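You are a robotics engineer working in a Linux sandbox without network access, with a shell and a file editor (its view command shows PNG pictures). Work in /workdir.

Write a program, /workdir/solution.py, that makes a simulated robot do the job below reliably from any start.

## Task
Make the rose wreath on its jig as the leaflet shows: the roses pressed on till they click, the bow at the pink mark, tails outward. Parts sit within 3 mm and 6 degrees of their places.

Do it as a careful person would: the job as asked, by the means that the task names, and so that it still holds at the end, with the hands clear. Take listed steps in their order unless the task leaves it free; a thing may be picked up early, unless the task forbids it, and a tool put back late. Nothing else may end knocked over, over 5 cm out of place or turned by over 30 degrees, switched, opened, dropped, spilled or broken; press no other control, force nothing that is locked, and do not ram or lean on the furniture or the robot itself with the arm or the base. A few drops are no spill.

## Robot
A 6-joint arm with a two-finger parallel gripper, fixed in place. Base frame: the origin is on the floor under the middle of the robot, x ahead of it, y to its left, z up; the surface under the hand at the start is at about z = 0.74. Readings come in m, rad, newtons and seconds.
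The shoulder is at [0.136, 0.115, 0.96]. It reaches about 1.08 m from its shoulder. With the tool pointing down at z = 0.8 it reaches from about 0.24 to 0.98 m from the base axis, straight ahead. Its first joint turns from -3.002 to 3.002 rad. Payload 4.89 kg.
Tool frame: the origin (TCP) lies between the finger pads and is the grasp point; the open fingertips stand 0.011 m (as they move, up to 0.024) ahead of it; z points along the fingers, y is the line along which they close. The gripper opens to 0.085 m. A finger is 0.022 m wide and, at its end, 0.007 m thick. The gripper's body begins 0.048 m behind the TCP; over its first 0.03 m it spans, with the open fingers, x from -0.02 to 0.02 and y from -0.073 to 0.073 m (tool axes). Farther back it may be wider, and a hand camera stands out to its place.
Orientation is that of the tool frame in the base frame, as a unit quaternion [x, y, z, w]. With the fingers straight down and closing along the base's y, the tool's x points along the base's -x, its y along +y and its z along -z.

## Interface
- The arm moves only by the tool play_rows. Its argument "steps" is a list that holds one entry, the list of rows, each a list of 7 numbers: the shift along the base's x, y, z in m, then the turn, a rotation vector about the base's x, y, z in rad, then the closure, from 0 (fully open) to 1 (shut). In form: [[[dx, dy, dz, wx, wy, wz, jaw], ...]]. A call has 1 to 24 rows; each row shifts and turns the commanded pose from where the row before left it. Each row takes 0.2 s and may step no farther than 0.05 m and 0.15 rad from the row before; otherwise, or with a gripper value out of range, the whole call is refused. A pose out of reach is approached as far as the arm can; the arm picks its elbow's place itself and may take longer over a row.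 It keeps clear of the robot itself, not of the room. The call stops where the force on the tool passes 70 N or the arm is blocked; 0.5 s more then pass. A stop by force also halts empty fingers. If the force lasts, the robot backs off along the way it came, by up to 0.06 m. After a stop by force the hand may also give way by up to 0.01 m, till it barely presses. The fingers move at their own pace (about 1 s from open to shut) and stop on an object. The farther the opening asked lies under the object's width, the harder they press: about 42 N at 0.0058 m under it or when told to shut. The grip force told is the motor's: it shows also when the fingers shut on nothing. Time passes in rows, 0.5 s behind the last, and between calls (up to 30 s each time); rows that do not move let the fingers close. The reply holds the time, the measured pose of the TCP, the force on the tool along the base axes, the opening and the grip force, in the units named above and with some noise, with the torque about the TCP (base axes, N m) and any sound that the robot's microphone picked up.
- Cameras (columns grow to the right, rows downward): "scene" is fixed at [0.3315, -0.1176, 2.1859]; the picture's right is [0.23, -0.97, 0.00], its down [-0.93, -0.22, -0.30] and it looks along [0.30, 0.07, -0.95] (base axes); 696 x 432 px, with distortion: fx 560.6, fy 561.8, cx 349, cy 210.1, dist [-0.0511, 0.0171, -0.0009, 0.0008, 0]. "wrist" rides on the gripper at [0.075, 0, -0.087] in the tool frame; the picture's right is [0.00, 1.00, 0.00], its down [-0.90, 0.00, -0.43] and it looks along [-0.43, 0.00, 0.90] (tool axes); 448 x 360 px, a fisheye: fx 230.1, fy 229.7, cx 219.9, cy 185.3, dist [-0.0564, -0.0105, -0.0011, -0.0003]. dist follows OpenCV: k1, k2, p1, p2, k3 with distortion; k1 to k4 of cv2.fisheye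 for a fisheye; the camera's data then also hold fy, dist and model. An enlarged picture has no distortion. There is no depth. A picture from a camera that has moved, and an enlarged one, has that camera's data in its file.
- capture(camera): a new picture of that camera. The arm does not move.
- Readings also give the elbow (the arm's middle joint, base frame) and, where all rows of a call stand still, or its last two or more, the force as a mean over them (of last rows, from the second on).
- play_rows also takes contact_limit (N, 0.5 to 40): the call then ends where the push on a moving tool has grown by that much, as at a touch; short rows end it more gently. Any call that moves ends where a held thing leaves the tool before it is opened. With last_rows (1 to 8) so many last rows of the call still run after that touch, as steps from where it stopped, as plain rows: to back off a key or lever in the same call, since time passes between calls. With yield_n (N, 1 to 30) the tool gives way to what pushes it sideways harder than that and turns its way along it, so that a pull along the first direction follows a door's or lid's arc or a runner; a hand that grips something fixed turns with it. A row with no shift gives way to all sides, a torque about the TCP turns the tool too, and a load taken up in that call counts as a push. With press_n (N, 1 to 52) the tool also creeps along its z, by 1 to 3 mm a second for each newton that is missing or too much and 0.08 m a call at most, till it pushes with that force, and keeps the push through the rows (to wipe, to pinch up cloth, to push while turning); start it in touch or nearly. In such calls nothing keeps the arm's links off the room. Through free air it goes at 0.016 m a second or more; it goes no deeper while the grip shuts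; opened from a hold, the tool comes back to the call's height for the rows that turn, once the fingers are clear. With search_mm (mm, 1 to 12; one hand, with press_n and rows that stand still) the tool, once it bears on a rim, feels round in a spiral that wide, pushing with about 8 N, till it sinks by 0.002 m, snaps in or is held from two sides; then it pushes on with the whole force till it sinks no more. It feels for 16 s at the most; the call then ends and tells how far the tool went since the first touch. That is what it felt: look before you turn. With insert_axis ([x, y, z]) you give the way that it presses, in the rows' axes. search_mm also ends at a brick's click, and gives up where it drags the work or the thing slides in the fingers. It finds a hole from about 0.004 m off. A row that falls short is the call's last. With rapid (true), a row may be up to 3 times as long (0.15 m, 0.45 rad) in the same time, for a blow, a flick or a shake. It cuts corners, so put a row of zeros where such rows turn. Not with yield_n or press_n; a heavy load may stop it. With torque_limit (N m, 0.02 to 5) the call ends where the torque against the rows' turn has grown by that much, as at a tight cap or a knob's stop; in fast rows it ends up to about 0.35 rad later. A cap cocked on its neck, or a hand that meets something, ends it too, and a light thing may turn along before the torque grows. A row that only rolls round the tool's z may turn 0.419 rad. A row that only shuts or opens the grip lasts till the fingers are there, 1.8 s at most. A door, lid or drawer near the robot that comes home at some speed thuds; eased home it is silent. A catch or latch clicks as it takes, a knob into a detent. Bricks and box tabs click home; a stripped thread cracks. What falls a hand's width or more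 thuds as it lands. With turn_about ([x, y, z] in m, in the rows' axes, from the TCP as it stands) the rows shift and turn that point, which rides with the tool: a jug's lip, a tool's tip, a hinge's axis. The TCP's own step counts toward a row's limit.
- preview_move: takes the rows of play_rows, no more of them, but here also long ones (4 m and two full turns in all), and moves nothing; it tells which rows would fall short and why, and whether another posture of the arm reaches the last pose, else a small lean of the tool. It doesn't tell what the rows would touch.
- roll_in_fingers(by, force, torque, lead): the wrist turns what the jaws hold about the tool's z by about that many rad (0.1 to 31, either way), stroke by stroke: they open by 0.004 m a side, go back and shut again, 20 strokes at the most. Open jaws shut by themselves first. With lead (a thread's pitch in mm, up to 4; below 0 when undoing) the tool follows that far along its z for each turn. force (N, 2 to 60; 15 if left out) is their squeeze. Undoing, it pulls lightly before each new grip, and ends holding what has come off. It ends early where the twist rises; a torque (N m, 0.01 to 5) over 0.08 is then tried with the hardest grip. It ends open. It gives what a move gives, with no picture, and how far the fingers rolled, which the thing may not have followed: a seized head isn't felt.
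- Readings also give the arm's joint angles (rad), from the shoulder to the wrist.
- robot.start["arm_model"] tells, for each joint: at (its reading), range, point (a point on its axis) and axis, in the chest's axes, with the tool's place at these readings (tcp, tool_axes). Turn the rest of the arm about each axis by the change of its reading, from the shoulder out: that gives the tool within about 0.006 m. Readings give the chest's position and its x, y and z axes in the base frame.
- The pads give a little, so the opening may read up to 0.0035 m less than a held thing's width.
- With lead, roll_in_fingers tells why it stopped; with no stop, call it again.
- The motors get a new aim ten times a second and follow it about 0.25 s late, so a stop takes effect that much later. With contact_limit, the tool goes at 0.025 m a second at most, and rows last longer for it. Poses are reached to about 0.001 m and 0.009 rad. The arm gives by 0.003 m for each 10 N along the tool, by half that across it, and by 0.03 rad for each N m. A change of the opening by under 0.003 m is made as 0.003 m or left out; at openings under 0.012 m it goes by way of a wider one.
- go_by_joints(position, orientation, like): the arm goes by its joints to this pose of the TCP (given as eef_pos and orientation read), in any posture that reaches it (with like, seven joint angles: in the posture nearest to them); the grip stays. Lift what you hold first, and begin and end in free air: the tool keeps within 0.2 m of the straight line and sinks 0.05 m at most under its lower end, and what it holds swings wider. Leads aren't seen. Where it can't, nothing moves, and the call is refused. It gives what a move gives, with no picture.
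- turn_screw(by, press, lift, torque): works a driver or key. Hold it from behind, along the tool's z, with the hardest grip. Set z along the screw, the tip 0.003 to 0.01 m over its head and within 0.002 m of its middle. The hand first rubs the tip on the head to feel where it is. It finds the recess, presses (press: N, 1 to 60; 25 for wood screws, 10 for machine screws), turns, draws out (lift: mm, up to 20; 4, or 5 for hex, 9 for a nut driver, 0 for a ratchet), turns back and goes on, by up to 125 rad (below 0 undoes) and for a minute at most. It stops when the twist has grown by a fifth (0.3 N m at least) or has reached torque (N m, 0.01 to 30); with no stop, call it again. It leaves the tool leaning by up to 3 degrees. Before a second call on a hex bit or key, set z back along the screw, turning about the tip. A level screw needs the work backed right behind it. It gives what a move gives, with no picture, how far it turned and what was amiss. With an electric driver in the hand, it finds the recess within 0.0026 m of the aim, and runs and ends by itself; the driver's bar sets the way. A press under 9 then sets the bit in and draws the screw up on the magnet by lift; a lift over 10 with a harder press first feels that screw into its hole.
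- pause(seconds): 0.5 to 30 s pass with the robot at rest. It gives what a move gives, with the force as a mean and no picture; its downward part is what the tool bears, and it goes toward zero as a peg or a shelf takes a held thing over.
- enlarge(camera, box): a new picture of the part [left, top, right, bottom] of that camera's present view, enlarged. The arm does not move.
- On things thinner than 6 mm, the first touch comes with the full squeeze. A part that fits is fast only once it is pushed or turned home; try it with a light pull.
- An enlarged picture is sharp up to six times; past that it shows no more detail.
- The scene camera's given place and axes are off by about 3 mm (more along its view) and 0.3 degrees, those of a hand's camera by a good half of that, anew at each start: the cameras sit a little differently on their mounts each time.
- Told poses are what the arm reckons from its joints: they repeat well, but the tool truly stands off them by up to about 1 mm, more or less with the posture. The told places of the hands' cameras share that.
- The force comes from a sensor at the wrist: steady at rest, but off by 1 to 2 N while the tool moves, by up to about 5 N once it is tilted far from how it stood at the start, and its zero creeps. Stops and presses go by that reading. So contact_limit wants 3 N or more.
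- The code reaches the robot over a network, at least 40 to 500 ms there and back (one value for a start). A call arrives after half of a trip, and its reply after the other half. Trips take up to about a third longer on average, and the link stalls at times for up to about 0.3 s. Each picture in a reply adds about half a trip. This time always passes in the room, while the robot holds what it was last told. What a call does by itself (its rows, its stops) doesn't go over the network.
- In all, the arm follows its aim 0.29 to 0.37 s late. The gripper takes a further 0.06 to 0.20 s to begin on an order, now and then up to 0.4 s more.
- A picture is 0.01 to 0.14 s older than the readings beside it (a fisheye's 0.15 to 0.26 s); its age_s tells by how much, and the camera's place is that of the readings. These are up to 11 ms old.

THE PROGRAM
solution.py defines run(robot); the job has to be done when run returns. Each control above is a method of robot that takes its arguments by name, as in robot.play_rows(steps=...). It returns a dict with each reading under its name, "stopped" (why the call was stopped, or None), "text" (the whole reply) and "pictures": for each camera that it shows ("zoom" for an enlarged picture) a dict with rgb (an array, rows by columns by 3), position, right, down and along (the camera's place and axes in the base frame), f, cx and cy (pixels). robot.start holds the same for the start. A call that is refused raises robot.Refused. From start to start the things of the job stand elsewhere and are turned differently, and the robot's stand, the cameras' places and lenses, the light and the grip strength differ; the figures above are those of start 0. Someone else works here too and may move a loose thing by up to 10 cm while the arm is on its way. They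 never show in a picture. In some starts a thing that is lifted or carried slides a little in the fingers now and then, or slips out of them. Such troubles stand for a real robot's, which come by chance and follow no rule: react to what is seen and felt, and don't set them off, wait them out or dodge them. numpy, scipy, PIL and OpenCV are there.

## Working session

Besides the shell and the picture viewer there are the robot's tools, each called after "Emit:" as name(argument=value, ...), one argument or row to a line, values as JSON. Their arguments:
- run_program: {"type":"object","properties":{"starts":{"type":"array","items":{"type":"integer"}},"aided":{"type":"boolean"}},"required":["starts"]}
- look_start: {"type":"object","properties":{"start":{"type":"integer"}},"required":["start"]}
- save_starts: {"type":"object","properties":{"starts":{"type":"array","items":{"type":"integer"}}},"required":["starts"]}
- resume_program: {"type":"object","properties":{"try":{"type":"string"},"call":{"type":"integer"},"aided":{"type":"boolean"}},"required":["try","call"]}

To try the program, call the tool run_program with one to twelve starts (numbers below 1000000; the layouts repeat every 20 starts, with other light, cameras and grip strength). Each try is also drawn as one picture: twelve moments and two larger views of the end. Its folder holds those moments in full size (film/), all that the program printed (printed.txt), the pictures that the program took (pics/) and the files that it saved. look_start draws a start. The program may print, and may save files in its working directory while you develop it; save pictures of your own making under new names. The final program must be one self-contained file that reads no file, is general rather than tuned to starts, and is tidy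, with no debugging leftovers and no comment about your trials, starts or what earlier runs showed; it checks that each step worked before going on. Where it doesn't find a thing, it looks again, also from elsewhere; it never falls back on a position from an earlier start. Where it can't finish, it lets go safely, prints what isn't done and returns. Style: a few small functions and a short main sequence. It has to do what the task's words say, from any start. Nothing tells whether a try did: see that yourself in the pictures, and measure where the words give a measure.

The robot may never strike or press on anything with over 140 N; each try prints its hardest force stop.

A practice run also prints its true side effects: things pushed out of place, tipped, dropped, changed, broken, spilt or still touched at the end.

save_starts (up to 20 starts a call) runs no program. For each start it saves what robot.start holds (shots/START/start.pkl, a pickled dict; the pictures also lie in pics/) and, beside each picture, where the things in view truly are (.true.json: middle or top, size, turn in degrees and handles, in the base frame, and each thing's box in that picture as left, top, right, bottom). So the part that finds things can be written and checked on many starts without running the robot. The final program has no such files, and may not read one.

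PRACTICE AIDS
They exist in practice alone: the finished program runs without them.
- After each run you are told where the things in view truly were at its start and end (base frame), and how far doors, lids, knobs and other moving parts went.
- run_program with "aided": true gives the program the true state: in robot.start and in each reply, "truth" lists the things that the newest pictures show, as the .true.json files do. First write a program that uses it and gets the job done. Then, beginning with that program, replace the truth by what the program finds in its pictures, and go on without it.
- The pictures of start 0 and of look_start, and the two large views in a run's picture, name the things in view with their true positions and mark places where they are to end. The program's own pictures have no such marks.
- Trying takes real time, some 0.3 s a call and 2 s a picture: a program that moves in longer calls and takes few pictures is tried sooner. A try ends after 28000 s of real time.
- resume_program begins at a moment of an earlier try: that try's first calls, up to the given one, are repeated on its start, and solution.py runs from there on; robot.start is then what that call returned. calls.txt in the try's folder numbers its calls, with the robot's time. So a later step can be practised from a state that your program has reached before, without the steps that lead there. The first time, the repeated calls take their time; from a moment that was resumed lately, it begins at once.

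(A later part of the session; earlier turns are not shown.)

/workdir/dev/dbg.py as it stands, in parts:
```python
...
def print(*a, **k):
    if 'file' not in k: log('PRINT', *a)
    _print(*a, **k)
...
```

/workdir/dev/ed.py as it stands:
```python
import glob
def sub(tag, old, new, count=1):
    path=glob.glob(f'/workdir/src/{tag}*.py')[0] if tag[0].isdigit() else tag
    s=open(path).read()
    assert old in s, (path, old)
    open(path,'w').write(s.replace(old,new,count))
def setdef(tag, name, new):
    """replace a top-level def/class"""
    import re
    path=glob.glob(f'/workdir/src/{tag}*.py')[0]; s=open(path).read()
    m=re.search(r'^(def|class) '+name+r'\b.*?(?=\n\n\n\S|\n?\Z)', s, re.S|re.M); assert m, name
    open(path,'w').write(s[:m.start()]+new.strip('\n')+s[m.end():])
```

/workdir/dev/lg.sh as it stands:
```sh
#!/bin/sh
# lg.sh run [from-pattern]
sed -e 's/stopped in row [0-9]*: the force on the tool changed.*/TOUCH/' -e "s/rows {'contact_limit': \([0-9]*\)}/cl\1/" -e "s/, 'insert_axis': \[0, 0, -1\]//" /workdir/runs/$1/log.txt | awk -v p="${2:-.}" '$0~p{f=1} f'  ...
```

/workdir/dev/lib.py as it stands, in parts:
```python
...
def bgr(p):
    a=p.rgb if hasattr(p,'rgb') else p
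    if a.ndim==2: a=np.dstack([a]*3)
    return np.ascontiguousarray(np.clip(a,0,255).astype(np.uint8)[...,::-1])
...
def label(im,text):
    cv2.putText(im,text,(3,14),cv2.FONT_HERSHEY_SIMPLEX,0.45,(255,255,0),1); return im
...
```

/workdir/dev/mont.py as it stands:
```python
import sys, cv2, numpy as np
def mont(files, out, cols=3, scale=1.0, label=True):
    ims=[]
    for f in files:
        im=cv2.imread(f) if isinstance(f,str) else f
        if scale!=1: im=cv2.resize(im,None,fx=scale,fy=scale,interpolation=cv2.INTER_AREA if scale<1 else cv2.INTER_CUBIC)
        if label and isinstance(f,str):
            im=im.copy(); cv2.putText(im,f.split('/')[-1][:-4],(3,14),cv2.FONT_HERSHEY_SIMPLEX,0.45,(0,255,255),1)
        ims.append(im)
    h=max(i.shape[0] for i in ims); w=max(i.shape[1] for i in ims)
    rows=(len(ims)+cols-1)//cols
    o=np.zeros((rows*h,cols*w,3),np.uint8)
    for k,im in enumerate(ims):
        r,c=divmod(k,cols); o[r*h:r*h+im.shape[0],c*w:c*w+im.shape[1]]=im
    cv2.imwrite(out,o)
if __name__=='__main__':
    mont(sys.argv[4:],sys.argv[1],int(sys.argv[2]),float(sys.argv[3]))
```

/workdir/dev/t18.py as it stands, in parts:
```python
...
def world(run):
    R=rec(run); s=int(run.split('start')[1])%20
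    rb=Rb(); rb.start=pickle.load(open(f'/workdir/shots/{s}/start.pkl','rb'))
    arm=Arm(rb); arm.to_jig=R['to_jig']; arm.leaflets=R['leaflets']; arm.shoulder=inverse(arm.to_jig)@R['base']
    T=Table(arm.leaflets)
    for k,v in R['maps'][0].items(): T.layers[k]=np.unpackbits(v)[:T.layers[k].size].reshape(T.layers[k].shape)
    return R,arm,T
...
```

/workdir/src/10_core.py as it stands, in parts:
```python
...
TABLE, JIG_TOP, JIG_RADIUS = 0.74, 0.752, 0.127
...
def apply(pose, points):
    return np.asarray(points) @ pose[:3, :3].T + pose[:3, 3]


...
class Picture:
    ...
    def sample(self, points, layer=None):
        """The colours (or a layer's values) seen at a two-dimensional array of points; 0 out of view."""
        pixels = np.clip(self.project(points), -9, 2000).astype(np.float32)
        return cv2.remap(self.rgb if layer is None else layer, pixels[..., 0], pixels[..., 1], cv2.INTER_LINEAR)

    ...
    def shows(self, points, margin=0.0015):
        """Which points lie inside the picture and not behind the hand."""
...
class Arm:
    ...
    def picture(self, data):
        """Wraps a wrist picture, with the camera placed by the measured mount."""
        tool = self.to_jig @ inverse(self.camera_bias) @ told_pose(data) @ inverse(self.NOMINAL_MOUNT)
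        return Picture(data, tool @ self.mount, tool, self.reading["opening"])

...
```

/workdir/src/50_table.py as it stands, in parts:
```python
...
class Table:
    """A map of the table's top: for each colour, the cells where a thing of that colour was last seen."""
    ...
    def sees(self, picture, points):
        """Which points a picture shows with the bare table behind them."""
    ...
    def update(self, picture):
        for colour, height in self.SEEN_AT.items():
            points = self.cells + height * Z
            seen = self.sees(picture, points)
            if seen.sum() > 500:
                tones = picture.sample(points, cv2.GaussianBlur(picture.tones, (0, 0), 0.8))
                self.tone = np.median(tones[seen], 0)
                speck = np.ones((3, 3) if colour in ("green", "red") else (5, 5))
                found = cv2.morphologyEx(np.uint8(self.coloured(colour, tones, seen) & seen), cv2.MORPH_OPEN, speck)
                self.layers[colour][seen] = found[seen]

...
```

```bash
cd /workdir; cat src/60_handle.py; cat dev/t21.py dev/t18.py dev/dbg.py dev/mk.sh
```

```text
# ---------------------------------------------------------------- choosing how to take a part

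@dataclass
class Load:
    """A part in the fingers: its pose in the tool's frame, and the seat that it can be fitted in when held so."""
    kind: Kind
    hold: Hold
    pose: np.ndarray
    lean: int
    opening: float              # that of the jaws as they go round it
    seat: np.ndarray = None


def pinch(kind, part, hold, lean, skew):
    """The tool's pose for a hold on a part, with the pads shifted so as to clear what lies under the hold."""
    tool = part @ hold.frame @ hand_pose([0, 0, 0], skew[0], np.radians(lean)) @ turn(X, skew[1])
    if hold.floor is None:
        over_ground = shift(0, 0, -0.002 - max(TABLE, apply(part, kind.body)[:, 2].min())) @ tool
    else:
        over_ground = shift(0, 0, -hold.floor) @ inverse(part) @ tool
    across, closing, along = np.abs(over_ground[2, :3]) + 1e-6
    room = max(over_ground[2, 3] - closing * (hold.opening / 2 + 0.007), 0.004)
    overlap = min(0.0012 * along ** 2 / across + room * across, 0.011)
    depth = min((room - overlap * across) / along, hold.depth)
    return tool @ shift(np.sign(over_ground[2, 0]) * (0.011 - overlap), 0, depth - fingertip(hold.width))


def points_down(tool):
    return tool[2, 2] < -0.45 and abs(tool[2, 1]) < 0.55


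def raised(tool, height):
    """The tool moved upward in the plane of its pads."""
    return shift(height * unit(Z - tool[:3, 1] * tool[2, 1])) @ tool


def hover(arm, tool, opening=None):
    """A pose in free air over a pose of the tool, nearer the robot if need be; None if there is none."""
    inward = unit((arm.base - tool)[:3, 3] * (X + Y))
    for distance in (0, 0.03, 0.06, 0.1):
        pose = shift(distance * inward + max(arm.headroom + 0.008 - arm.lowest(tool), 0.035) * Z) @ tool
        if arm.gap(pose, opening) > 0.002:
            return pose
    return None


def strain(arm, tool, opening, posts):
    """How badly a pose suits the robot: leant, stretched or cramped. It is infinite where it can't be taken."""
    q = solve(arm.base, tool) if points_down(tool) else None
    if q is None:
        return np.inf
    room = min(arm.gap(pose, opening) for pose in (tool, raised(tool, 0.035)))
    if room < 0.002 or hover(arm, tool, opening) is None:
        return np.inf
    crowding = max(0.006 - things_gap(arm.balls(tool, opening), posts), 0)
    return (0.3 * np.arccos(min(-tool[2, 2], 1)) + abs(tool[2, 1]) + 0.05 * abs(q[5]) + 3 * max(abs(q[2] - 1.45) - 1, 0)
            + 40 * max(0.015 - room, 0) + 70 * crowding + 150 * max(crowding - 0.008, 0))


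def seating(arm, table, load, seat):
    """The cost of the handiest pose of the tool that holds a load in its seat, and that pose.

    An upright hand's camera should look out at the bare table; a leant one's hangs low and stays off the wreath.
    """
    posts = table.posts(seat[:3, 3])
    side = unit(seat[:3, 3] * (X + Y)) * (1 if any(load.hold.fitting) else -1)
    tools = [pose @ inverse(load.pose) for pose in load.kind.turns(seat)]
    costs = [strain(arm, tool, load.hold.opening, posts) + 0.2 * (1 - unit(tool[:2, 0]) @ side[:2]) for tool in tools]
    return min(costs), tools[np.argmin(costs)]


def lay_downs(load):
    """The handiest rest that a load can be laid in, by its rank, and the tool's poses for it about the origin."""
    for rank, rest in enumerate(load.kind.rests):
        tools = [pose @ inverse(load.pose) for pose in load.kind.turns(rest)]
        if any(map(points_down, tools)):
            return rank, min(filter(points_down, tools), key=lambda tool: abs(tool[2, 1]) + tool[2, 2])
    return np.inf, None


def grasps(arm, table, kind, part, failed, skew, play):
    """For each hold and lean, the handiest way to take a part: its cost, the tool's pose and the load.

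    skew is a twist and a roll of the pads against the part, play the room between the open jaws and the part.
    """
    posts, poses = table.posts(part[:3, 3]), kind.turns(part)
    for hold in kind.holds:
        opening = min(hold.width + play + 0.015 * np.abs(skew).sum(), hold.opening)
        for lean in hold.leans:
            tools = [pinch(kind, pose, hold, lean, skew) for pose in poses]
            costs = [strain(arm, tool, opening, posts) + sum(alike(tool, other) for other in failed) for tool in tools]
            cost, tool, pose = min(zip(costs, tools, poses), key=lambda option: option[0])
            if cost < np.inf:
                cost += 1.5 * abs(skew[0]) + 2 * abs(skew[1]) + 20 * (hold.opening - opening)
                yield cost, tool, Load(kind, hold, inverse(tool) @ pose, lean, opening)


def plan_grasp(arm, table, kind, part, seats, failed=()):
    """The best way to take a part, unlike the tool's failed poses: its cost, the tool's pose and the load.

    The load names its seat if it can go straight there; else it has to be laid down and taken anew.
    """
    options = [(np.inf, None, None)]
    seats = sorted(seats, key=lambda seat: np.linalg.norm((seat - part)[:3, 3]))
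    for skew, play in product(((0, 0), (-0.35, 0), (0.35, 0), (0, -0.3), (0, 0.3)), (0.018, 0.009)):
        for cost, tool, load in grasps(arm, table, kind, part, failed, skew, play):
            options.append((cost + 1.2 + min(lay_downs(load)[0], 1.5), tool, load))
            if seats and load.lean in load.hold.fitting and not any(skew):
                cost += seating(arm, table, load, seats[0])[0] + 0.1 * load.hold.fitting.index(load.lean)
                options.append((cost, tool, replace(load, seat=seats[0])))
        if min(option[0] for option in options) < (0.7 if play > 0.01 else 1.8):
            break
    return min(options, key=lambda option: option[0])


def free_spots(arm, table):
    """Places on the table in front of the jig, the roomiest and nearest first."""
    spots = grid(shift(-0.26, 0, TABLE), (0.09, 0.36), 0.03).reshape(-1, 3)
    posts = table.posts(spots.mean(0), 0.6)
    rooms = [things_gap(np.array([[*spot, 0]]), posts) for spot in spots]
    return spots[np.argsort(0.05 * np.linalg.norm(spots - arm.tool[:3, 3], axis=1) - np.minimum(rooms, 0.13))]


# ---------------------------------------------------------------- handling a part

def see_load(arm):
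    """Measures anew how the held part sits in the fingers; it may have slid between the pads, likeliest downward."""
    load, tool, lumps = arm.load, arm.tool, arm.load.kind.lumps
    if arm.reading["opening"] < load.hold.width - 0.008:
        raise Trouble(f"the {load.kind.name} has slipped out")
    part, pivot = tool @ load.pose, tool @ shift(0, 0, 0.015)
    pictures = [arm.look(apply(part, 0.015 * Z), 0.85 * load.kind.size)]
    kept = refine(pictures, lumps, part, (0.002, 0.001, 0.001, 0.02, 0.02, 0.04), tool)
    guesses = [pivot @ turn(Y, angle) @ inverse(pivot) @ part for angle in np.linspace(-0.4, 0.4, 17)]
    guesses = search(pictures, lumps, guesses, 0.012, plane=tool @ turn(X, np.pi / 2))[:4] + [kept]
    plumb, slack = tool @ turn(Y, np.arctan2(tool[2, 0], tool[2, 2])), (0.001, 0.001, 0.005, 0.04, 0.1, 0.05)
    slid, fit = best_fit(pictures, lumps, [refine(pictures, lumps, pose, slack, plumb, part) for pose in guesses])
    if fit < 0.4:
        raise Trouble(f"the {load.kind.name} isn't held as planned")
    firm = np.linalg.norm((kept - part)[:3, 3]) < 0.002 and agreement(pictures, lumps, kept) > fit - 0.06
    load.pose = inverse(tool) @ (kept if firm else slid)


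def rise(arm):
    """Goes straight up, and on into free air."""
    arm.aim = arm.tool
    above = hover(arm, arm.aim)
    if above is not None and above[2, 3] > arm.aim[2, 3] + 0.035:
        arm.line(raised(arm.aim, 0.035), pace=0.007)
    if above is not None and above[2, 3] > arm.aim[2, 3]:
        arm.line(above, pace=0.02, rest=2)


def pick_up(arm, tool, load):
    """Takes a part, after a last look that it still lies there."""
    kind, part = load.kind, tool @ load.pose
    arm.opening = load.opening
    arm.travel(hover(arm, tool, arm.opening), rest=0)
    arm.line(raised(tool, 0.035), pace=0.02, rest=2)
    pictures = [arm.look(apply(part, 0.015 * Z), kind.size)]
    part = refine(pictures, kind.lumps, part, (0.002, 0.002, 0.0003, 0.01, 0.01, 0.03))
    if agreement(pictures, kind.lumps, part) < 0.4:
        raise Trouble(f"the {kind.name} has moved")
    tool = part @ inverse(load.pose)
    arm.settle(raised(tool, 0.033))
    arm.line(tool, pace=0.003, contact_limit=6)
    if arm.tool[2, 3] > tool[2, 3] + 0.005:
        raise Trouble(f"the fingers can't get round the {kind.name}")
    if abs(arm.grip(0) - load.hold.width) > 0.006:
        raise Trouble(f"the fingers have missed the {kind.name}")
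    grip = apply(inverse(arm.tool) @ part, load.hold.frame[:3, 3]) * (X + Z)
    arm.load = replace(load, pose=shift(grip) @ turn(Y, np.pi + np.radians(load.lean)) @ inverse(load.hold.frame))
    rise(arm)
    see_load(arm)


def let_go(arm):
    """Opens the jaws, at first no wider than needed, and leaves upward."""
    arm.aim, arm.load = arm.tool, None
    if not arm.opening:
        arm.grip(min(arm.reading["opening"] + 0.016, FULL_OPENING))
    rise(arm)
    arm.grip(FULL_OPENING)


def set_down(arm, table, seats):
    """Lays the held part on a free spot, turned so that it is easy to take again. Tells its pose."""
    load, spot = arm.load, free_spots(arm, table)[0]
    posts, relative = table.posts(spot), lay_downs(load)[1]
    relative = shift(0, 0, 0.03) @ turn(Y, np.pi) if relative is None else relative
    tools = [shift(spot) @ turn(Z, k * np.pi / 4) @ relative for k in range(8)]
    tools = [shift(0, 0, max(TABLE - arm.lowest(tool), 0)) @ tool for tool in tools]
    costs = [strain(arm, tool, load.hold.opening, posts) for tool in tools]
    arm.load = None
    costs = [cost + min(plan_grasp(arm, table, load.kind, tool @ load.pose, seats)[0], 9) for cost, tool in zip(costs, tools)]
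    arm.load, tool = load, tools[np.argmin(costs)]
    arm.travel(hover(arm, tool), rest=0)
    arm.line(shift(0, 0, 0.03) @ tool, pace=0.02)
    arm.line(shift(0, 0, -0.015) @ tool, pace=0.003, contact_limit=4)
    let_go(arm)
    return tool @ load.pose


def lower_into(arm, goal):
    """Lowers the held part into its seat, feeling for it if it meets the rim. Tells whether it went in."""
    load = arm.load
    above = shift(0, 0, load.kind.plunge + 0.004) @ goal
    arm.line(above, pace=0.01, rest=2)
    arm.settle(above, load.pose[:3, 3])
    arm.line(shift(0, 0, -0.003) @ goal, pace=0.0012, contact_limit=6)
    if arm.tool[2, 3] > goal[2, 3] + 0.0035:
        arm.follow([], rest=4, press_n=12, search_mm=4, insert_axis=[0, 0, -1])
    miss = (arm.tool - goal)[:3, 3]
    return miss[2] < 0.45 * load.kind.plunge and np.hypot(*miss[:2]) < 0.005


def click_home(arm):
    """Presses the held rose down, harder each time, till it clicks."""
    for force in (25, 38, 50):
        if "snap" not in arm.heard:
            arm.follow([], rest=8, press_n=force, insert_axis=[0, 0, -1])
    if "snap" not in arm.heard:
        raise Trouble("the rose doesn't click")


def carry_beside(arm, goal):
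    """Carries the held part round the front of the jig, till it hangs beside its seat as it is to sit."""
    start, end = heading(arm.tool[:3, 3]), heading(goal[:3, 3])
    end = np.copysign(max(abs(end), np.pi / 2), start if abs(np.sin(end)) < 0.3 else end)
    height = hover(arm, goal)[2, 3]
    if abs(end % (2 * np.pi) - start % (2 * np.pi)) > 2:
        arm.travel(hand_pose(polar(0.25, np.pi, 0.03 + height), heading(-arm.base[:3, 3])), rest=0)
    for radius in (0.2, 0.15, RING_RADIUS):
        beside = shift(polar(radius, end, height) - goal[:3, 3]) @ goal
        if arm.gap(beside) > 0.01:
            return arm.travel(beside)
    raise Trouble("there is no room beside the jig")


def insert(arm, table):
    """Carries the held part over its seat, puts it in and lets go. Tells its pose."""
    load = arm.load
    for attempt in range(3):
        cost, goal = seating(arm, table, load, load.seat)
        if cost == np.inf:
            break
        part = goal @ load.pose
        carry_beside(arm, goal)
        see_load(arm)
        goal = part @ inverse(load.pose)
        arm.travel(hover(arm, goal), rest=0)
        if lower_into(arm, goal):
            if load.kind is ROSE:
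                click_home(arm)
            let_go(arm)
            return part
        rise(arm)
    raise Trouble(f"the {load.kind.name} doesn't go into its place")


def is_seated(arm, kind, seat, overview):
    """Tells from an overview, or else from a closer look, whether a part sits in a seat."""
    def shown(pictures):
        pose = refine(pictures, kind.lumps, seat, (0.002, 0.002, 0.002, 0.02, 0.02, 0.05))
        return agreement(pictures, kind.lumps, pose) > 0.45 and kind.sits(pose, seat)

    return shown(overview) or shown(look_round(arm, apply(seat, 0.015 * Z), kind.size))


def check_seated(arm, table, kind, seat):
    """Looks whether a part sits in a seat, and if so notes it as fitted."""
    overview = look_at_jig(arm)
    if not is_seated(arm, kind, seat, overview):
        return False
    table.built.append((kind, seat))
    table.jig_pictures, arm.headroom = overview, max(arm.headroom, apply(seat, kind.body)[:, 2].max() + 0.01)
    return True
# replays the map and the planner for every first pick of runs
exec(open('/workdir/dev/t18.py').read().split("if __name__")[0])
for run in sys.argv[1:]:
    R,arm,T=world(run); T=Table(arm.leaflets); out=[]; done=0; steps=leaflet_steps()
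    for f in R['fits']:
        k=KINDS[f['kind']]
        if f['what']=='seat' and R['all'][f['pics'][0]]['radius']>0.15 and f['fit']>0.45:
            seats=[s for kk,s in steps if kk is k][0]
            if seats: T.built.append((k,seats.pop(int(np.argmin([np.linalg.norm((s-f['P'])[:3,3]) for s in seats]))))); arm.headroom=max(arm.headroom,apply(T.built[-1][1],k.body)[:,2].max()+0.01)
        if f['what']=='match' and f['fit']>k.sure:
            for i in range(done,f['pics'][0]):
                d=R['all'][i]
                if d['radius']>0.16 and d['n']>22 and np.linalg.norm(d['point'][:2])>0.01: T.update(R['pics'][i])
            done=f['pics'][0]
            if k is BOW: out.append('[bow rank %s]'%[round(np.linalg.norm((p-f['P'])[:2,3]),2) for p in T.patches(BOW)][:3])
            T.remove(k,f['P'])
            cost,tool,load=plan_grasp(arm,T,k,f['P'],[s for kk,s in steps if kk is k][0])
            if load is None or cost>0.7: out.append('%s INF'%k.name if load is None else '%d %s %s%.1f w%.0f/%.0f l%d'%(f['n'],k.name[:4],'D' if load.seat is not None else 'S',cost,load.hold.width*1000,load.opening*1000,load.lean))
    print(run[4:],'; '.join(out).replace('np.float64',''),flush=True)
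exec(open('/workdir/dev/lib.py').read())
import time
class Rb: pass
def world(run):
    R=rec(run); s=int(run.split('start')[1])%20
    rb=Rb(); rb.start=pickle.load(open(f'/workdir/shots/{s}/start.pkl','rb'))
    arm=Arm(rb); arm.to_jig=R['to_jig']; arm.leaflets=R['leaflets']; arm.shoulder=inverse(arm.to_jig)@R['base']
    T=Table(arm.leaflets)
    for k,v in R['maps'][0].items(): T.layers[k]=np.unpackbits(v)[:T.layers[k].size].reshape(T.layers[k].shape)
    return R,arm,T
if __name__=='__main__':
  for run in sys.argv[1:]:
    R,arm,T=world(run); out=[]; t0=time.time()
    for f in R['fits']:
        if f['what']=='match' and f['fit']>0.7 and f['n']<600+200*(run not in ('015_start108','016_start113')):
            k=KINDS[f['kind']]; T.remove(k,f['P'])
            cost,tool,load=plan_grasp(arm,T,k,f['P'],[s for kk,s in leaflet_steps() if kk is k][0])
            out.append('%s INF'%k.name if load is None else '%s %s%.1f w%.0f/%.0f l%d'%(k.name[:4],'D' if load.seat is not None else 'S',cost,load.hold.width*1000,load.opening*1000,load.lean)+(' skew' if abs(abs((inverse(tool)@f['P']@load.hold.frame)[1,1])-1)>0.01 and k.alike==1 else ''))
    print(run,'%.0fs'%(time.time()-t0),'; '.join(out))


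# ======== development logging (not part of the final program)
import pickle, traceback, time as _time
np.set_printoptions(suppress=True, linewidth=220, precision=1)
_K = np.array([1000] * 3 + [57.3] * 3)
REC, _LOG, _S = {}, open('log.txt', 'w'), {'n': 0, 'arm': None, 'pic': None}
def log(*a):
    arm = _S['arm']
    print('%4d t%4.0f' % (_S['n'], arm.reading['t'] if arm else 0), *a, file=_LOG, flush=True)
def keep(k, pic, **kw):
    ok, buf = cv2.imencode('.png', pic.data['rgb'])
    REC.setdefault(k, []).append(dict(data=dict(pic.data, rgb=buf), pose=pic.pose, tool=pic.tool, opening=pic.opening, n=_S['n'], **kw))
def _ps(P): return '(%.1f %.1f %.1f) yaw %.0f tilt %.0f' % (*(P[:3, 3] * 1000), np.degrees(heading(P[:3, 0])), np.degrees(np.arccos(np.clip(P[2, 2], -1, 1))))
class _Robot:
    def __init__(s, r): s._r, s.start, s.Refused = r, r.start, r.Refused
    def __getattr__(s, name):
        def call(**kw):
            out = getattr(s._r, name)(**kw); _S['n'] += 1
            if 'truth' in out: _S['truth'] = out['truth']
            if name == 'play_rows':
                opts = {k: v for k, v in kw.items() if k != 'steps'}
                extra = [l for l in out['text'].splitlines() if l.split(':')[0] not in ('t', 'eef_pos', 'orientation', 'wrist_force', 'mean force', 'moment', 'opening', 'finger_force', 'joint angles', 'elbow', 'chest position', 'chest axes', "joints allow a turn about the tool's z of", 'truth') and l.strip()]
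                if opts or extra or out['stopped']:
                    log('   rows', opts, 'z %.1f F' % (out['eef_pos'][2] * 1000), np.array(out['wrist_force']), 'o %.1f' % (out['opening'] * 1000), ' | '.join(extra)[:260])
            return out
        return call
def _wrap(name):
    def deco(f):
        g = globals()[name]
        globals()[name] = lambda *a, **k: f(g, *a, **k)
    return deco
_look = Arm.look
def _look2(self, point, radius):
    _S['pic'] = p = _look(self, point, radius); _S['arm'] = self
    p.id = len(REC.get('all', []))
    keep('all', p, point=point, radius=radius, truth=_S.get('truth'))
    return p
Arm.look = _look2
@_wrap('match')
def _(g, pictures, kind, patch):
    P, fit = g(pictures, kind, patch); log('match', kind.name, _ps(P), 'fit %.2f' % fit)
    REC.setdefault('fits', []).append(dict(what='match', kind=kind.name, n=_S['n'], P=P, fit=fit, patch=patch, pics=list(range(len(REC['all']) - len(pictures), len(REC['all'])))))
    return P, fit
def _true(kind, near):
    T = [t for t in _S.get('truth') or [] if t['name'].split()[0] == kind.name.split()[0] and 'block' not in t['name']]
    T = [dict(t, c=apply(_S['arm'].to_jig, t['centre'])) for t in T]
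    return min(T, key=lambda t: np.linalg.norm(t['c'] - near)) if T else None
@_wrap('match_tumbled')
def _(g, pictures, table, kind, centre, half, *earlier):
    P, fit = g(pictures, table, kind, centre, half, *earlier); t = _true(kind, centre)
    log('tumbled', 'JIG' if earlier else '', kind.name, P is not None and _ps(P), 'fit %.2f' % fit, t and ('true', t['c'] * 1000, 'tilt', t['tilt']))
    REC.setdefault('fits', []).append(dict(what='jig' if earlier else 'tumbled', kind=kind.name, n=_S['n'], P=P, fit=fit, centre=centre, half=half, true=t, pics=[p.id for p in pictures], tone=table.tone, earlier=[p.id for p in table.jig_pictures] if earlier else None))
    return P, fit
@_wrap('survey')
def _(g, arm, table, *a):
    g(arm, table, *a); log('survey'); REC.setdefault('maps', []).append({k: np.packbits(v) for k, v in table.layers.items()})
    REC.update(to_jig=arm.to_jig, mount=arm.mount, leaflets=arm.leaflets, base=arm.base)
@_wrap('pick_up')
def _(g, arm, tool, load):
    log('pick', load.kind.name, 'direct' if load.seat is not None else 'STAGE', 'w%.0f o%.0f l%d' % (load.hold.width * 1000, load.opening * 1000, load.lean), 'lean %.0f' % np.degrees(np.arccos(min(-tool[2, 2], 1))), 'q', np.degrees(solve(arm.base, tool)).round())
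    return g(arm, tool, load)
@_wrap('plan_grasp')
def _(g, *a):
    out = g(*a)
    if _S['arm'].reading['opening'] > 0.08: log('plan cost %.2f' % out[0])
    return out
@_wrap('see_load')
def _(g, arm):
    before, count = arm.load.pose.copy(), len(REC['all'])
    try: g(arm)
    finally:
        if len(REC['all']) > count:
            L = arm.load; fit = agreement([_S['pic']], L.kind.lumps, arm.tool @ L.pose)
            log('  load o %.1f fit %.2f -> %.2f' % (arm.reading['opening'] * 1000, agreement([_S['pic']], L.kind.lumps, arm.tool @ before), fit), difference(before, L.pose) * _K)
            for t in _S.get('truth') or []:
                c = apply(inverse(arm.tool) @ arm.to_jig, t['centre'])
                if np.linalg.norm(c) < 0.06: log('     true in hand', c * 1000, 'yaw', t['yaw'], 'tilt', t['tilt'], 'tool yaw %.0f' % np.degrees(heading((inverse(arm.to_jig) @ arm.tool)[:3, 1])))
            REC.setdefault('fits', []).append(dict(what='load', kind=L.kind.name, n=_S['n'], P=arm.tool @ L.pose, before=arm.tool @ before, fit=fit, pics=[count]))
@_wrap('lower_into')
def _(g, arm, goal):
    ok = g(arm, goal); log('  lowered', ok, difference(goal, arm.tool) * _K); return ok
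@_wrap('check_seated')
def _(g, arm, table, kind, seat):
    first = len(REC['all']); ok = g(arm, table, kind, seat)
    for k in range(first, len(REC['all']), 3):
        ids = list(range(k, k + 3))
        pics = [Picture(dict(d['data'], rgb=cv2.imdecode(d['data']['rgb'], 1)), d['pose'], d['tool'], d['opening']) for d in (REC['all'][i] for i in ids)]
        P = refine(pics, kind.lumps, seat, (0.002, 0.002, 0.002, 0.02, 0.02, 0.05)); fit = agreement(pics, kind.lumps, P)
        log('SEATED' if ok else 'NOT SEATED', kind.name, 'fit %.2f' % fit, difference(seat, P) * _K)
        REC.setdefault('fits', []).append(dict(what='seat', kind=kind.name, n=_S['n'], P=P, fit=fit, pics=ids))
    return ok
_print = print
def print(*a, **k):
    if 'file' not in k: log('PRINT', *a)
    _print(*a, **k)
_run = run
def run(robot):
    t0 = _time.process_time()
    try: _run(_Robot(robot))
    except Exception: log(traceback.format_exc()); _print(traceback.format_exc()[-400:])
    finally:
        log('cpu %.0f' % (_time.process_time() - t0)); pickle.dump(REC, open('REC.pkl', 'wb'))
#!/bin/sh
cd /workdir
if [ "$1" = final ]; then cat src/[1-9]*.py > solution.py; else cat src/[1-9]*.py dev/dbg.py "$@" > solution.py; fi
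python -m py_compile solution.py && wc -l solution.py
```

```bash
cd /workdir; dev/mk.sh; (time python dev/t21.py 016_start128 017_start102 017_start106 > /tmp/a.txt) 2>/tmp/ta & (python dev/t21.py 017_start117 017_start118 017_start119 > /tmp/b.txt) 2>/tmp/tb; wait; cat /tmp/a.txt /tmp/b.txt /tmp/ta /tmp/tb
```

```text
1591 solution.py
start128 221 leaf S1.3 w21/39 l24; 454 rose S1.4 w49/67 l30; 555 berr D0.9 w32/50 l45; 575 berr S1.2 w32/50 l-135; 602 berr D1.1 w32/50 l60; 636 berr S2.0 w59/77 l0; [bow rank [(0.02), (0.85), (0.02)]]
start102 315 leaf S1.3 w21/39 l24; 380 leaf S2.0 w21/39 l48; 519 leaf S1.2 w21/39 l0; 705 berr S1.2 w15/33 l-90; 765 berr D0.7 w32/50 l45; [bow rank [(0.04), (0.04)]]; 831 bow S1.4 w22/40 l30; [bow rank [(0.02), (0.04)]]; 856 bow D0.9 w22/40 l0
start106 218 leaf S1.3 w21/39 l12; 524 berr S2.0 w32/50 l-120; [bow rank [(0.01)]]; 670 bow S1.5 w72/85 l75; [bow rank []]; 742 bow D0.9 w22/40 l0
start117 240 leaf S1.4 w21/39 l36; 574 berr S1.5 w15/33 l120; [bow rank [(0.02), (0.75), (0.13)]]; 640 bow S1.6 w72/85 l-75; [bow rank [(0.02), (0.8), (0.34)]]; 668 bow D1.0 w22/40 l0
start118 188 leaf S1.7 w21/39 l36; 388 rose S1.5 w49/67 l-30; 483 rose S1.4 w49/67 l30; 540 berr D1.2 w32/50 l45; 575 berr D0.7 w32/50 l45; [bow rank [(0.02)]]; 618 bow D0.9 w22/40 l0
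start119 132 dowe D0.8 w39/57 l0; 386 rose S1.3 w49/67 l15; 546 berr D1.1 w32/50 l45; 587 berr D0.7 w32/50 l45; [bow rank [(0.01), (0.04), (0.68)]]; 646 bow D0.9 w22/40 l0

real	0m48.541s
user	0m46.989s
sys	0m1.479s
```

```bash
cd /workdir; W=170 dev/lg.sh 017_start106 | tail -32; cat dev/lib.py | head -70
```

```text
 644 t1407 tumbled  bow False fit 0.00 ('true', array([ 235.1, -341.6,  753. ]), 'tilt', 28)
 653 t1437 match bow (123.6 4.6 768.7) yaw -101 tilt 4 fit 0.42
 653 t1437 tumbled  bow (149.9 -20.2 777.4) yaw -11 tilt 148 fit 0.31 ('true', array([ 235.1, -341.6,  753. ]), 'tilt', 28)
 662 t1468 match bow (138.6 -48.7 768.0) yaw 159 tilt 1 fit 0.36
 662 t1468 tumbled  bow False fit 0.00 ('true', array([ 235.1, -341.6,  753. ]), 'tilt', 28)
 670 t1491 match bow (222.8 -325.7 756.8) yaw -54 tilt 28 fit 0.84
 670 t1491 plan cost 1.66
 670 t1491 pick bow STAGE w72 o85 l-75 lean 47 q [ -18.   84.   24.  149.  116. -153.]
 676 t1503    cl6 z 780.9 F [-2.  -3.  -1.5] o 85.3 
 680 t1512   load o 73.1 fit 0.94 -> 0.94 [0.7 0.1 0.4 0.1 0.1 0.3]
 680 t1512      true in hand [-10.   -0.5  30.5] yaw 36.0 tilt 28 tool yaw -144
 683 t1520    cl4 z 781.6 F [-0.3  1.8  1.6] o 73.1 TOUCH
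 697 t1551 match bow (180.8 -80.9 769.8) yaw -11 tilt 3 fit 0.42
 697 t1551 tumbled  bow False fit 0.00 ('true', array([-169.9, -329.5,  753. ]), 'tilt', 28)
 707 t1585 match bow (251.6 -209.4 769.5) yaw 136 tilt 1 fit 0.23
 707 t1585 tumbled  bow False fit 0.00 ('true', array([-169.9, -329.5,  753. ]), 'tilt', 28)
 717 t1619 tumbled JIG bow False fit 0.00 ('true', array([-169.9, -329.5,  753. ]), 'tilt', 28)
 717 t1619 tumbled JIG bow (114.1 19.9 901.0) yaw 57 tilt 128 fit 0.46 ('true', array([-169.9, -329.5,  753. ]), 'tilt', 28)
 734 t1663 survey
 742 t1681 match bow (-156.1 -316.1 757.6) yaw -135 tilt 28 fit 0.88
 742 t1681 plan cost 0.89
 742 t1681 pick bow direct w22 o40 l0 lean 28 q [-49.  35. 105. 138.  62.  -3.]
 746 t1690    cl6 z 796.2 F [-2.9  0.   0.8] o 40.5 
 750 t1700   load o 22.1 fit 0.95 -> 0.95 [-0.1 -0.2 -0.3 -0.1 -0.   0. ]
 750 t1700      true in hand [  0.  -18.9  38.2] yaw -45.0 tilt 28 tool yaw 44
 752 t1704   load o 22.1 fit 0.89 -> 0.90 [ 0.5  0.3 -0.1 -0.2 -0.3 -0.4]
 752 t1704      true in hand [  0.4 -19.6  38.7] yaw -90.0 tilt 1 tool yaw -0
 755 t1709    cl6 z 817.8 F [-0.7 -0.5  1.5] o 22.1 TOUCH
 755 t1714   lowered True [ 0.6  0.1  0.6 -0.3 -0.2  0. ]
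 765 t1735 SEATED bow fit 0.78 [ 0.6 -0.  -0.1  0.2 -0.6 -0.5]
 765 t1735 PRINT The wreath is made.
 765 t1735 cpu 188
import glob,pickle,sys,json
sys.path.insert(0,'/workdir/dev')
from mont import mont
for _f in sorted(glob.glob('/workdir/src/[1-8]*.py')): exec(compile(open(_f).read(),_f,'exec'))
np.set_printoptions(suppress=True,linewidth=200,precision=4)
def recs(run):
    R=pickle.load(open(glob.glob(f'/workdir/runs/{run}/REC.pkl')[0],'rb'))
    for k,v in R.items():
        if isinstance(v,list) and v and isinstance(v[0],dict) and 'data' in v[0]:
            out=[]
            for d in v:
                p=Picture(dict(d['data'],rgb=cv2.imdecode(d['data']['rgb'],1)),d['pose']); p.tool=d['tool']; p.info=d; out.append(p)
            R[k]=out
    return R
def bgr(p):
    a=p.rgb if hasattr(p,'rgb') else p
    if a.ndim==2: a=np.dstack([a]*3)
    return np.ascontiguousarray(np.clip(a,0,255).astype(np.uint8)[...,::-1])
def dots(im,uv,col=(0,255,255),r=1):
    for u in np.reshape(uv,(-1,2)): cv2.circle(im,(int(round(u[0]*16)),int(round(u[1]*16))),r*16,col,-1,cv2.LINE_AA,4)
    return im

def calib(run):
    """recs with the mount calibration applied"""
    import os
    R=recs(run)
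    m,j=fit_mount(R['mark']); J=inverse(j)
    for k,v in R.items():
        if isinstance(v,list) and v and isinstance(v[0],Picture):
            out=[]
            for p in v:
                q=Picture(p.data,J@p.pose@m); q.tool=J@p.tool; q.info=dict(p.info)
                if 'centre' in q.info: q.info['centre']=apply(J,q.info['centre'])
                out.append(q)
            R[k]=out
    R['to_jig']=J@R['to_jig']; R['mount']=m
    for t in R['truth']: t['c']=apply(R['to_jig'],t['centre']); t['a']=np.radians(t['yaw'])+heading(R['to_jig'][:3,0])
    return R
S7=(2,4,5,6,9,10,15,17,18,19)
def load7():
    D=pickle.load(open('/tmp/D7.pkl','rb'))
    for R in D.values():
        for k,v in R.items():
            if isinstance(v,list) and isinstance(v[0],dict) and 'pose' in v[0]:
                out=[]
                for d in v:
                    p=Picture(d['data'],d['pose']); p.tool=d['tool']; p.info=d['info']; p.opening=FULL_OPENING; out.append(p)
                R[k]=out
    return D
def draw(p,lumps,pose,gain=None,col=(0,255,255)):
    a=p.rgb*(gain or min(3,130/np.median(p.rgb[...,0])))
    im=bgr(a); pl=outline(p,lumps,pose)[0]
    for u in p.project(pl):
        x,y=int(round(u[0])),int(round(u[1]))
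        if 0<=x<im.shape[1] and 0<=y<im.shape[0]: im[y,x]=col; im[y,max(x-1,0)]=col
    return im

KINDS={k.name:k for k in (DOWELLED_ARC,PLAIN_ARC,COLLAR,ROSE,BERRY,BOW)}
def rec(run):
    """REC.pkl of dev/dbg.py"""
    R=pickle.load(open(f'/workdir/runs/{run}/REC.pkl','rb'))
    class Lazy(list):
        def __getitem__(s,i):
            d=list.__getitem__(s,i); p=Picture(dict(d['data'],rgb=cv2.imdecode(d['data']['rgb'],1)),d['pose'],d['tool'],d['opening']); p.info=d; return p
    R['pics']=Lazy(R['all']); return R
def label(im,text):
    cv2.putText(im,text,(3,14),cv2.FONT_HERSHEY_SIMPLEX,0.45,(255,255,0),1); return im
def showfits(R,sel,out='/tmp/a.png',cols=4,scale=1.0,k=0):
    ims=[]
    for f in R['fits']:
```

```bash
cd /workdir; cat > dev/t22.py <<'E'
exec(open('/workdir/dev/t18.py').read().split("if __name__")[0])
run=sys.argv[1]; lo,hi=int(sys.argv[2]),int(sys.argv[3]); c=np.array([float(sys.argv[4]),float(sys.argv[5]),TABLE])
R,arm,T=world(run); T=Table(arm.leaflets); ims=[]
for i,d in enumerate(R['all']):
    if d['radius']>0.16 and d['n']>22 and np.linalg.norm(d['point'][:2])>0.01 and d['n']<hi:
        p=R['pics'][i]; T.update(p)
        if d['n']>lo and p.shows(c[None])[0]:
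            m=np.linalg.norm(T.cells[...,:2]-c[:2],np.inf,axis=-1)<0.12; ii,jj=np.where(m); sl=np.s_[ii.min():ii.max()+1,jj.min():jj.max()+1]
            pts=T.cells+0.03*Z
            a=bgr(p.sample(pts)[sl]); 
            tones=p.sample(pts,cv2.GaussianBlur(p.tones,(0,0),0.8))
            lap=abs(cv2.Laplacian(cv2.GaussianBlur(tones[...,0],(0,0),0.8),-1,ksize=3))[sl]
            b=np.dstack([np.uint8(np.clip(lap/0.44,0,1)*255)]*3); b[...,2][T.layers['cream'][sl]>0]=255; b[...,1][(T.layers['red']|T.layers['green'])[sl]>0]=255
            ims.append(label(cv2.resize(np.vstack([a,b]),None,fx=2.5,fy=2.5,interpolation=cv2.INTER_NEAREST),'n%d'%d['n']))
cv2.imwrite('/tmp/a.png',np.hstack(ims))
E
python dev/t22.py 017_start106 684 742 -0.16 -0.32
```

```text
(no output)
```

View /tmp/a.png

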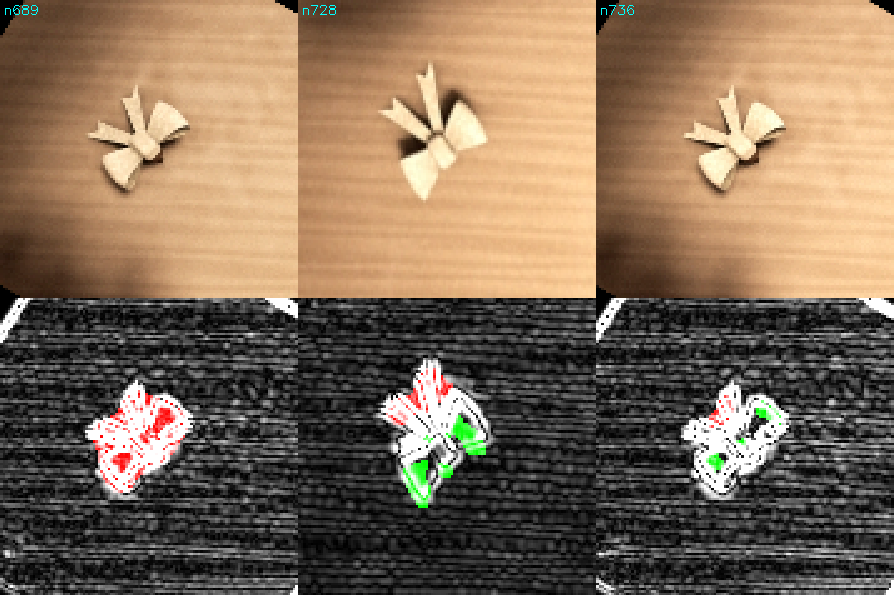

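```bash
cd /workdir; cat > dev/t23.py <<'E'
exec(open('/workdir/dev/t18.py').read().split("if __name__")[0])
for run in sys.argv[1:]:
    R,arm,T=world(run); T=Table(arm.leaflets); G=[];B=[]
    for i,d in enumerate(R['all']):
        if d['radius']>0.16 and d['n']>22 and np.linalg.norm(d['point'][:2])>0.01 and (d['n']<330 or d['n']>R['all'][-1]['n']-130):
            p=R['pics'][i]; pts=T.cells+0.013*Z; seen=T.sees(p,pts)
            if seen.sum()<500 or not d['truth']: continue
            tones=p.sample(pts,cv2.GaussianBlur(p.tones,(0,0),0.8)); t=tones-np.median(tones[seen],0)
            g=cv2.morphologyEx(np.uint8((t[...,1]<-0.28)&seen),cv2.MORPH_OPEN,np.ones((3,3)))>0
            for tr in d['truth']:
                c=apply(R['to_jig'],tr['centre']); near=np.linalg.norm(pts[...,:2]-c[:2],axis=-1)<0.05
                if (g&near).sum()>10:
                    if tr['name'].startswith('bow') : B.append(np.r_[(g&near).sum(),np.percentile(t[g&near][:,0],(10,50)),np.median(t[g&near][:,1]),np.percentile(tones[g&near][:,0],(10,50))])
                    if 'leaf' in tr['name'] or 'arc' in tr['name']: G.append(np.r_[(g&near).sum(),np.percentile(t[g&near][:,0],(50,90)),np.median(t[g&near][:,1]),np.percentile(tones[g&near][:,0],(50,90))])
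    G=np.array(G);B=np.array(B)
    print(run,'G max',G.max(0).round(2)[1:],'B',len(B),B.min(0).round(2) if len(B) else '',flush=True)
E
python dev/t23.py 016_start128 017_start102 017_start106 016_start109 016_start112 015_start101 015_start104 > /tmp/a.txt & python dev/t23.py 017_start117 017_start118 017_start119 017_start113 016_start115 016_start116 015_start111 015_start114 > /tmp/b.txt; wait; cat /tmp/a.txt /tmp/b.txt
```

```text
016_start128 G max [ 0.69  0.83 -0.33  2.24  2.35] B 0 
017_start102 G max [ 0.95  1.02 -0.33  2.38  2.46] B 0 
017_start106 G max [ 1.05  1.27 -0.45  2.82  2.96] B 2 [155.    -0.29   0.94  -0.4    1.7    2.92]
016_start109 G max [ 0.51  0.7  -0.39  2.38  2.48] B 0 
016_start112 G max [ 1.33  1.53 -0.41  2.93  3.08] B 0 
015_start101 G max [ 0.89  1.07 -0.39  2.59  2.75] B 0 
015_start104 G max [ 1.24  1.46 -0.39  2.49  2.71] B 0 
017_start117 G max [ 0.93  1.11 -0.37  2.28  2.42] B 0 
017_start118 G max [ 0.77  0.89 -0.35  2.17  2.28] B 0 
017_start119 G max [ 1.14  1.22 -0.38  2.65  2.83] B 0 
017_start113 G max [ 0.7   1.   -0.42  2.38  2.56] B 0 
016_start115 G max [ 0.75  0.96 -0.39  2.07  2.28] B 0 
016_start116 G max [ 1.22  1.39 -0.4   2.47  2.64] B 0 
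015_start111 G max [ 1.11  1.19 -0.35  2.36  2.48] B 0 
015_start114 G max [ 1.2   1.27 -0.39  2.12  2.21] B 0 
```

```bash
cd /workdir; sed -i 's/np.percentile(tones\[g&near\]\[:,0\],(10,50))\])/np.percentile(p.sample(pts)[g\&near][:,0],(10,50))])/; s/np.percentile(tones\[g&near\]\[:,0\],(50,90))\])/np.percentile(p.sample(pts)[g\&near][:,0],(50,90))])/' dev/t23.py; python dev/t23.py 017_start102 017_start106 016_start112  015_start104 > /tmp/a.txt & python dev/t23.py 017_start119 016_start116 015_start101 > /tmp/b.txt; wait; cat /tmp/a.txt /tmp/b.txt
```

```text
017_start102 G max [  0.95   1.02  -0.33 203.93 210.23] B 0 
017_start106 G max [  1.05   1.27  -0.45 248.91 254.96] B 2 [155.    -0.29   0.94  -0.4  170.37 254.16]
016_start112 G max [  1.33   1.53  -0.41 248.   254.77] B 0 
015_start104 G max [  1.24   1.46  -0.39 219.44 235.84] B 0 
017_start119 G max [  1.14   1.22  -0.38 218.86 230.58] B 0 
016_start116 G max [  1.22   1.39  -0.4  216.03 231.51] B 0 
015_start101 G max [  0.89   1.07  -0.39 218.5  231.12] B 0 
```

```bash
cd /workdir; python - <<'E'
exec(open('/workdir/dev/ed.py').read())
sub('50','''            seen = self.sees(picture, points)
            if seen.sum() > 500:''','''            seen = self.sees(picture, points)
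            if colour == "green":   # where the red is burnt out, anything looks green
                seen &= picture.sample(points)[..., 0] < 242
            if seen.sum() > 500:''')
E
python dev/t22.py 017_start106 684 742 -0.16 -0.32; python dev/t21.py 017_start106 016_start112 016_start109 > /tmp/a.txt & python dev/t21.py 016_start115 016_start116 017_start113 > /tmp/b.txt; wait; cat /tmp/a.txt /tmp/b.txt; dev/mk.sh
```

```text
start106 218 leaf S1.3 w21/39 l12; 524 berr S2.0 w32/50 l-120; [bow rank [(0.01)]]; 670 bow S1.5 w72/85 l75; [bow rank [(0.02), (0.04)]]; 742 bow D0.9 w22/40 l0
start112 391 rose S1.4 w49/67 l30; 516 rose S1.3 w49/67 l-45; 577 berr S1.3 w32/50 l90; 637 berr S1.3 w15/33 l90; 662 berr S1.2 w32/50 l135; [bow rank [(0.02), (0.03), (0.07)]]; 730 bow D0.9 w22/40 l0
start109 290 leaf S1.3 w21/39 l12; 382 rose S1.3 w49/67 l15; 482 rose S1.4 w49/67 l30; 581 berr D1.7 w32/50 l60; [bow rank [(0.02), (0.82), (0.74)]]; 652 bow S1.2 w72/85 l30; [bow rank [(0.02), (0.8), (0.72)]]; 678 bow D1.0 w22/40 l0
start115 187 leaf S1.4 w21/39 l36; 376 leaf S1.2 w21/39 l0; 585 rose S2.5 w49/67 l120; 609 rose D1.2 w49/67 l0; 628 rose D1.2 w49/67 l0; 667 berr S1.5 w59/77 l0; [bow rank [(0.02), (0.81), (0.71)]]; 769 bow D0.9 w22/40 l0
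start116 218 leaf S1.3 w21/39 l24; 389 rose S1.3 w49/67 l60; 511 rose S1.3 w49/67 l15; 569 rose S1.3 w49/67 l60; 596 rose S1.2 w49/67 l60; 658 berr D0.9 w32/50 l60; 694 berr S1.3 w32/50 l-75; [bow rank [(0.03), (0.02), (0.9)]]; 733 bow S2.0 w22/40 l45; [bow rank [(0.02), (0.84), (0.04)]]; 758 bow D0.9 w22/40 l0
start113 184 leaf S1.3 w21/39 l24; 488 berr D0.9 w32/50 l45; [bow rank [(0.88), (0.03), (0.91)]]; 574 bow S2.2 w22/40 l45; [bow rank [(0.02), (0.83), (0.83)]]; 605 bow D0.9 w22/40 l0
1593 solution.py
```

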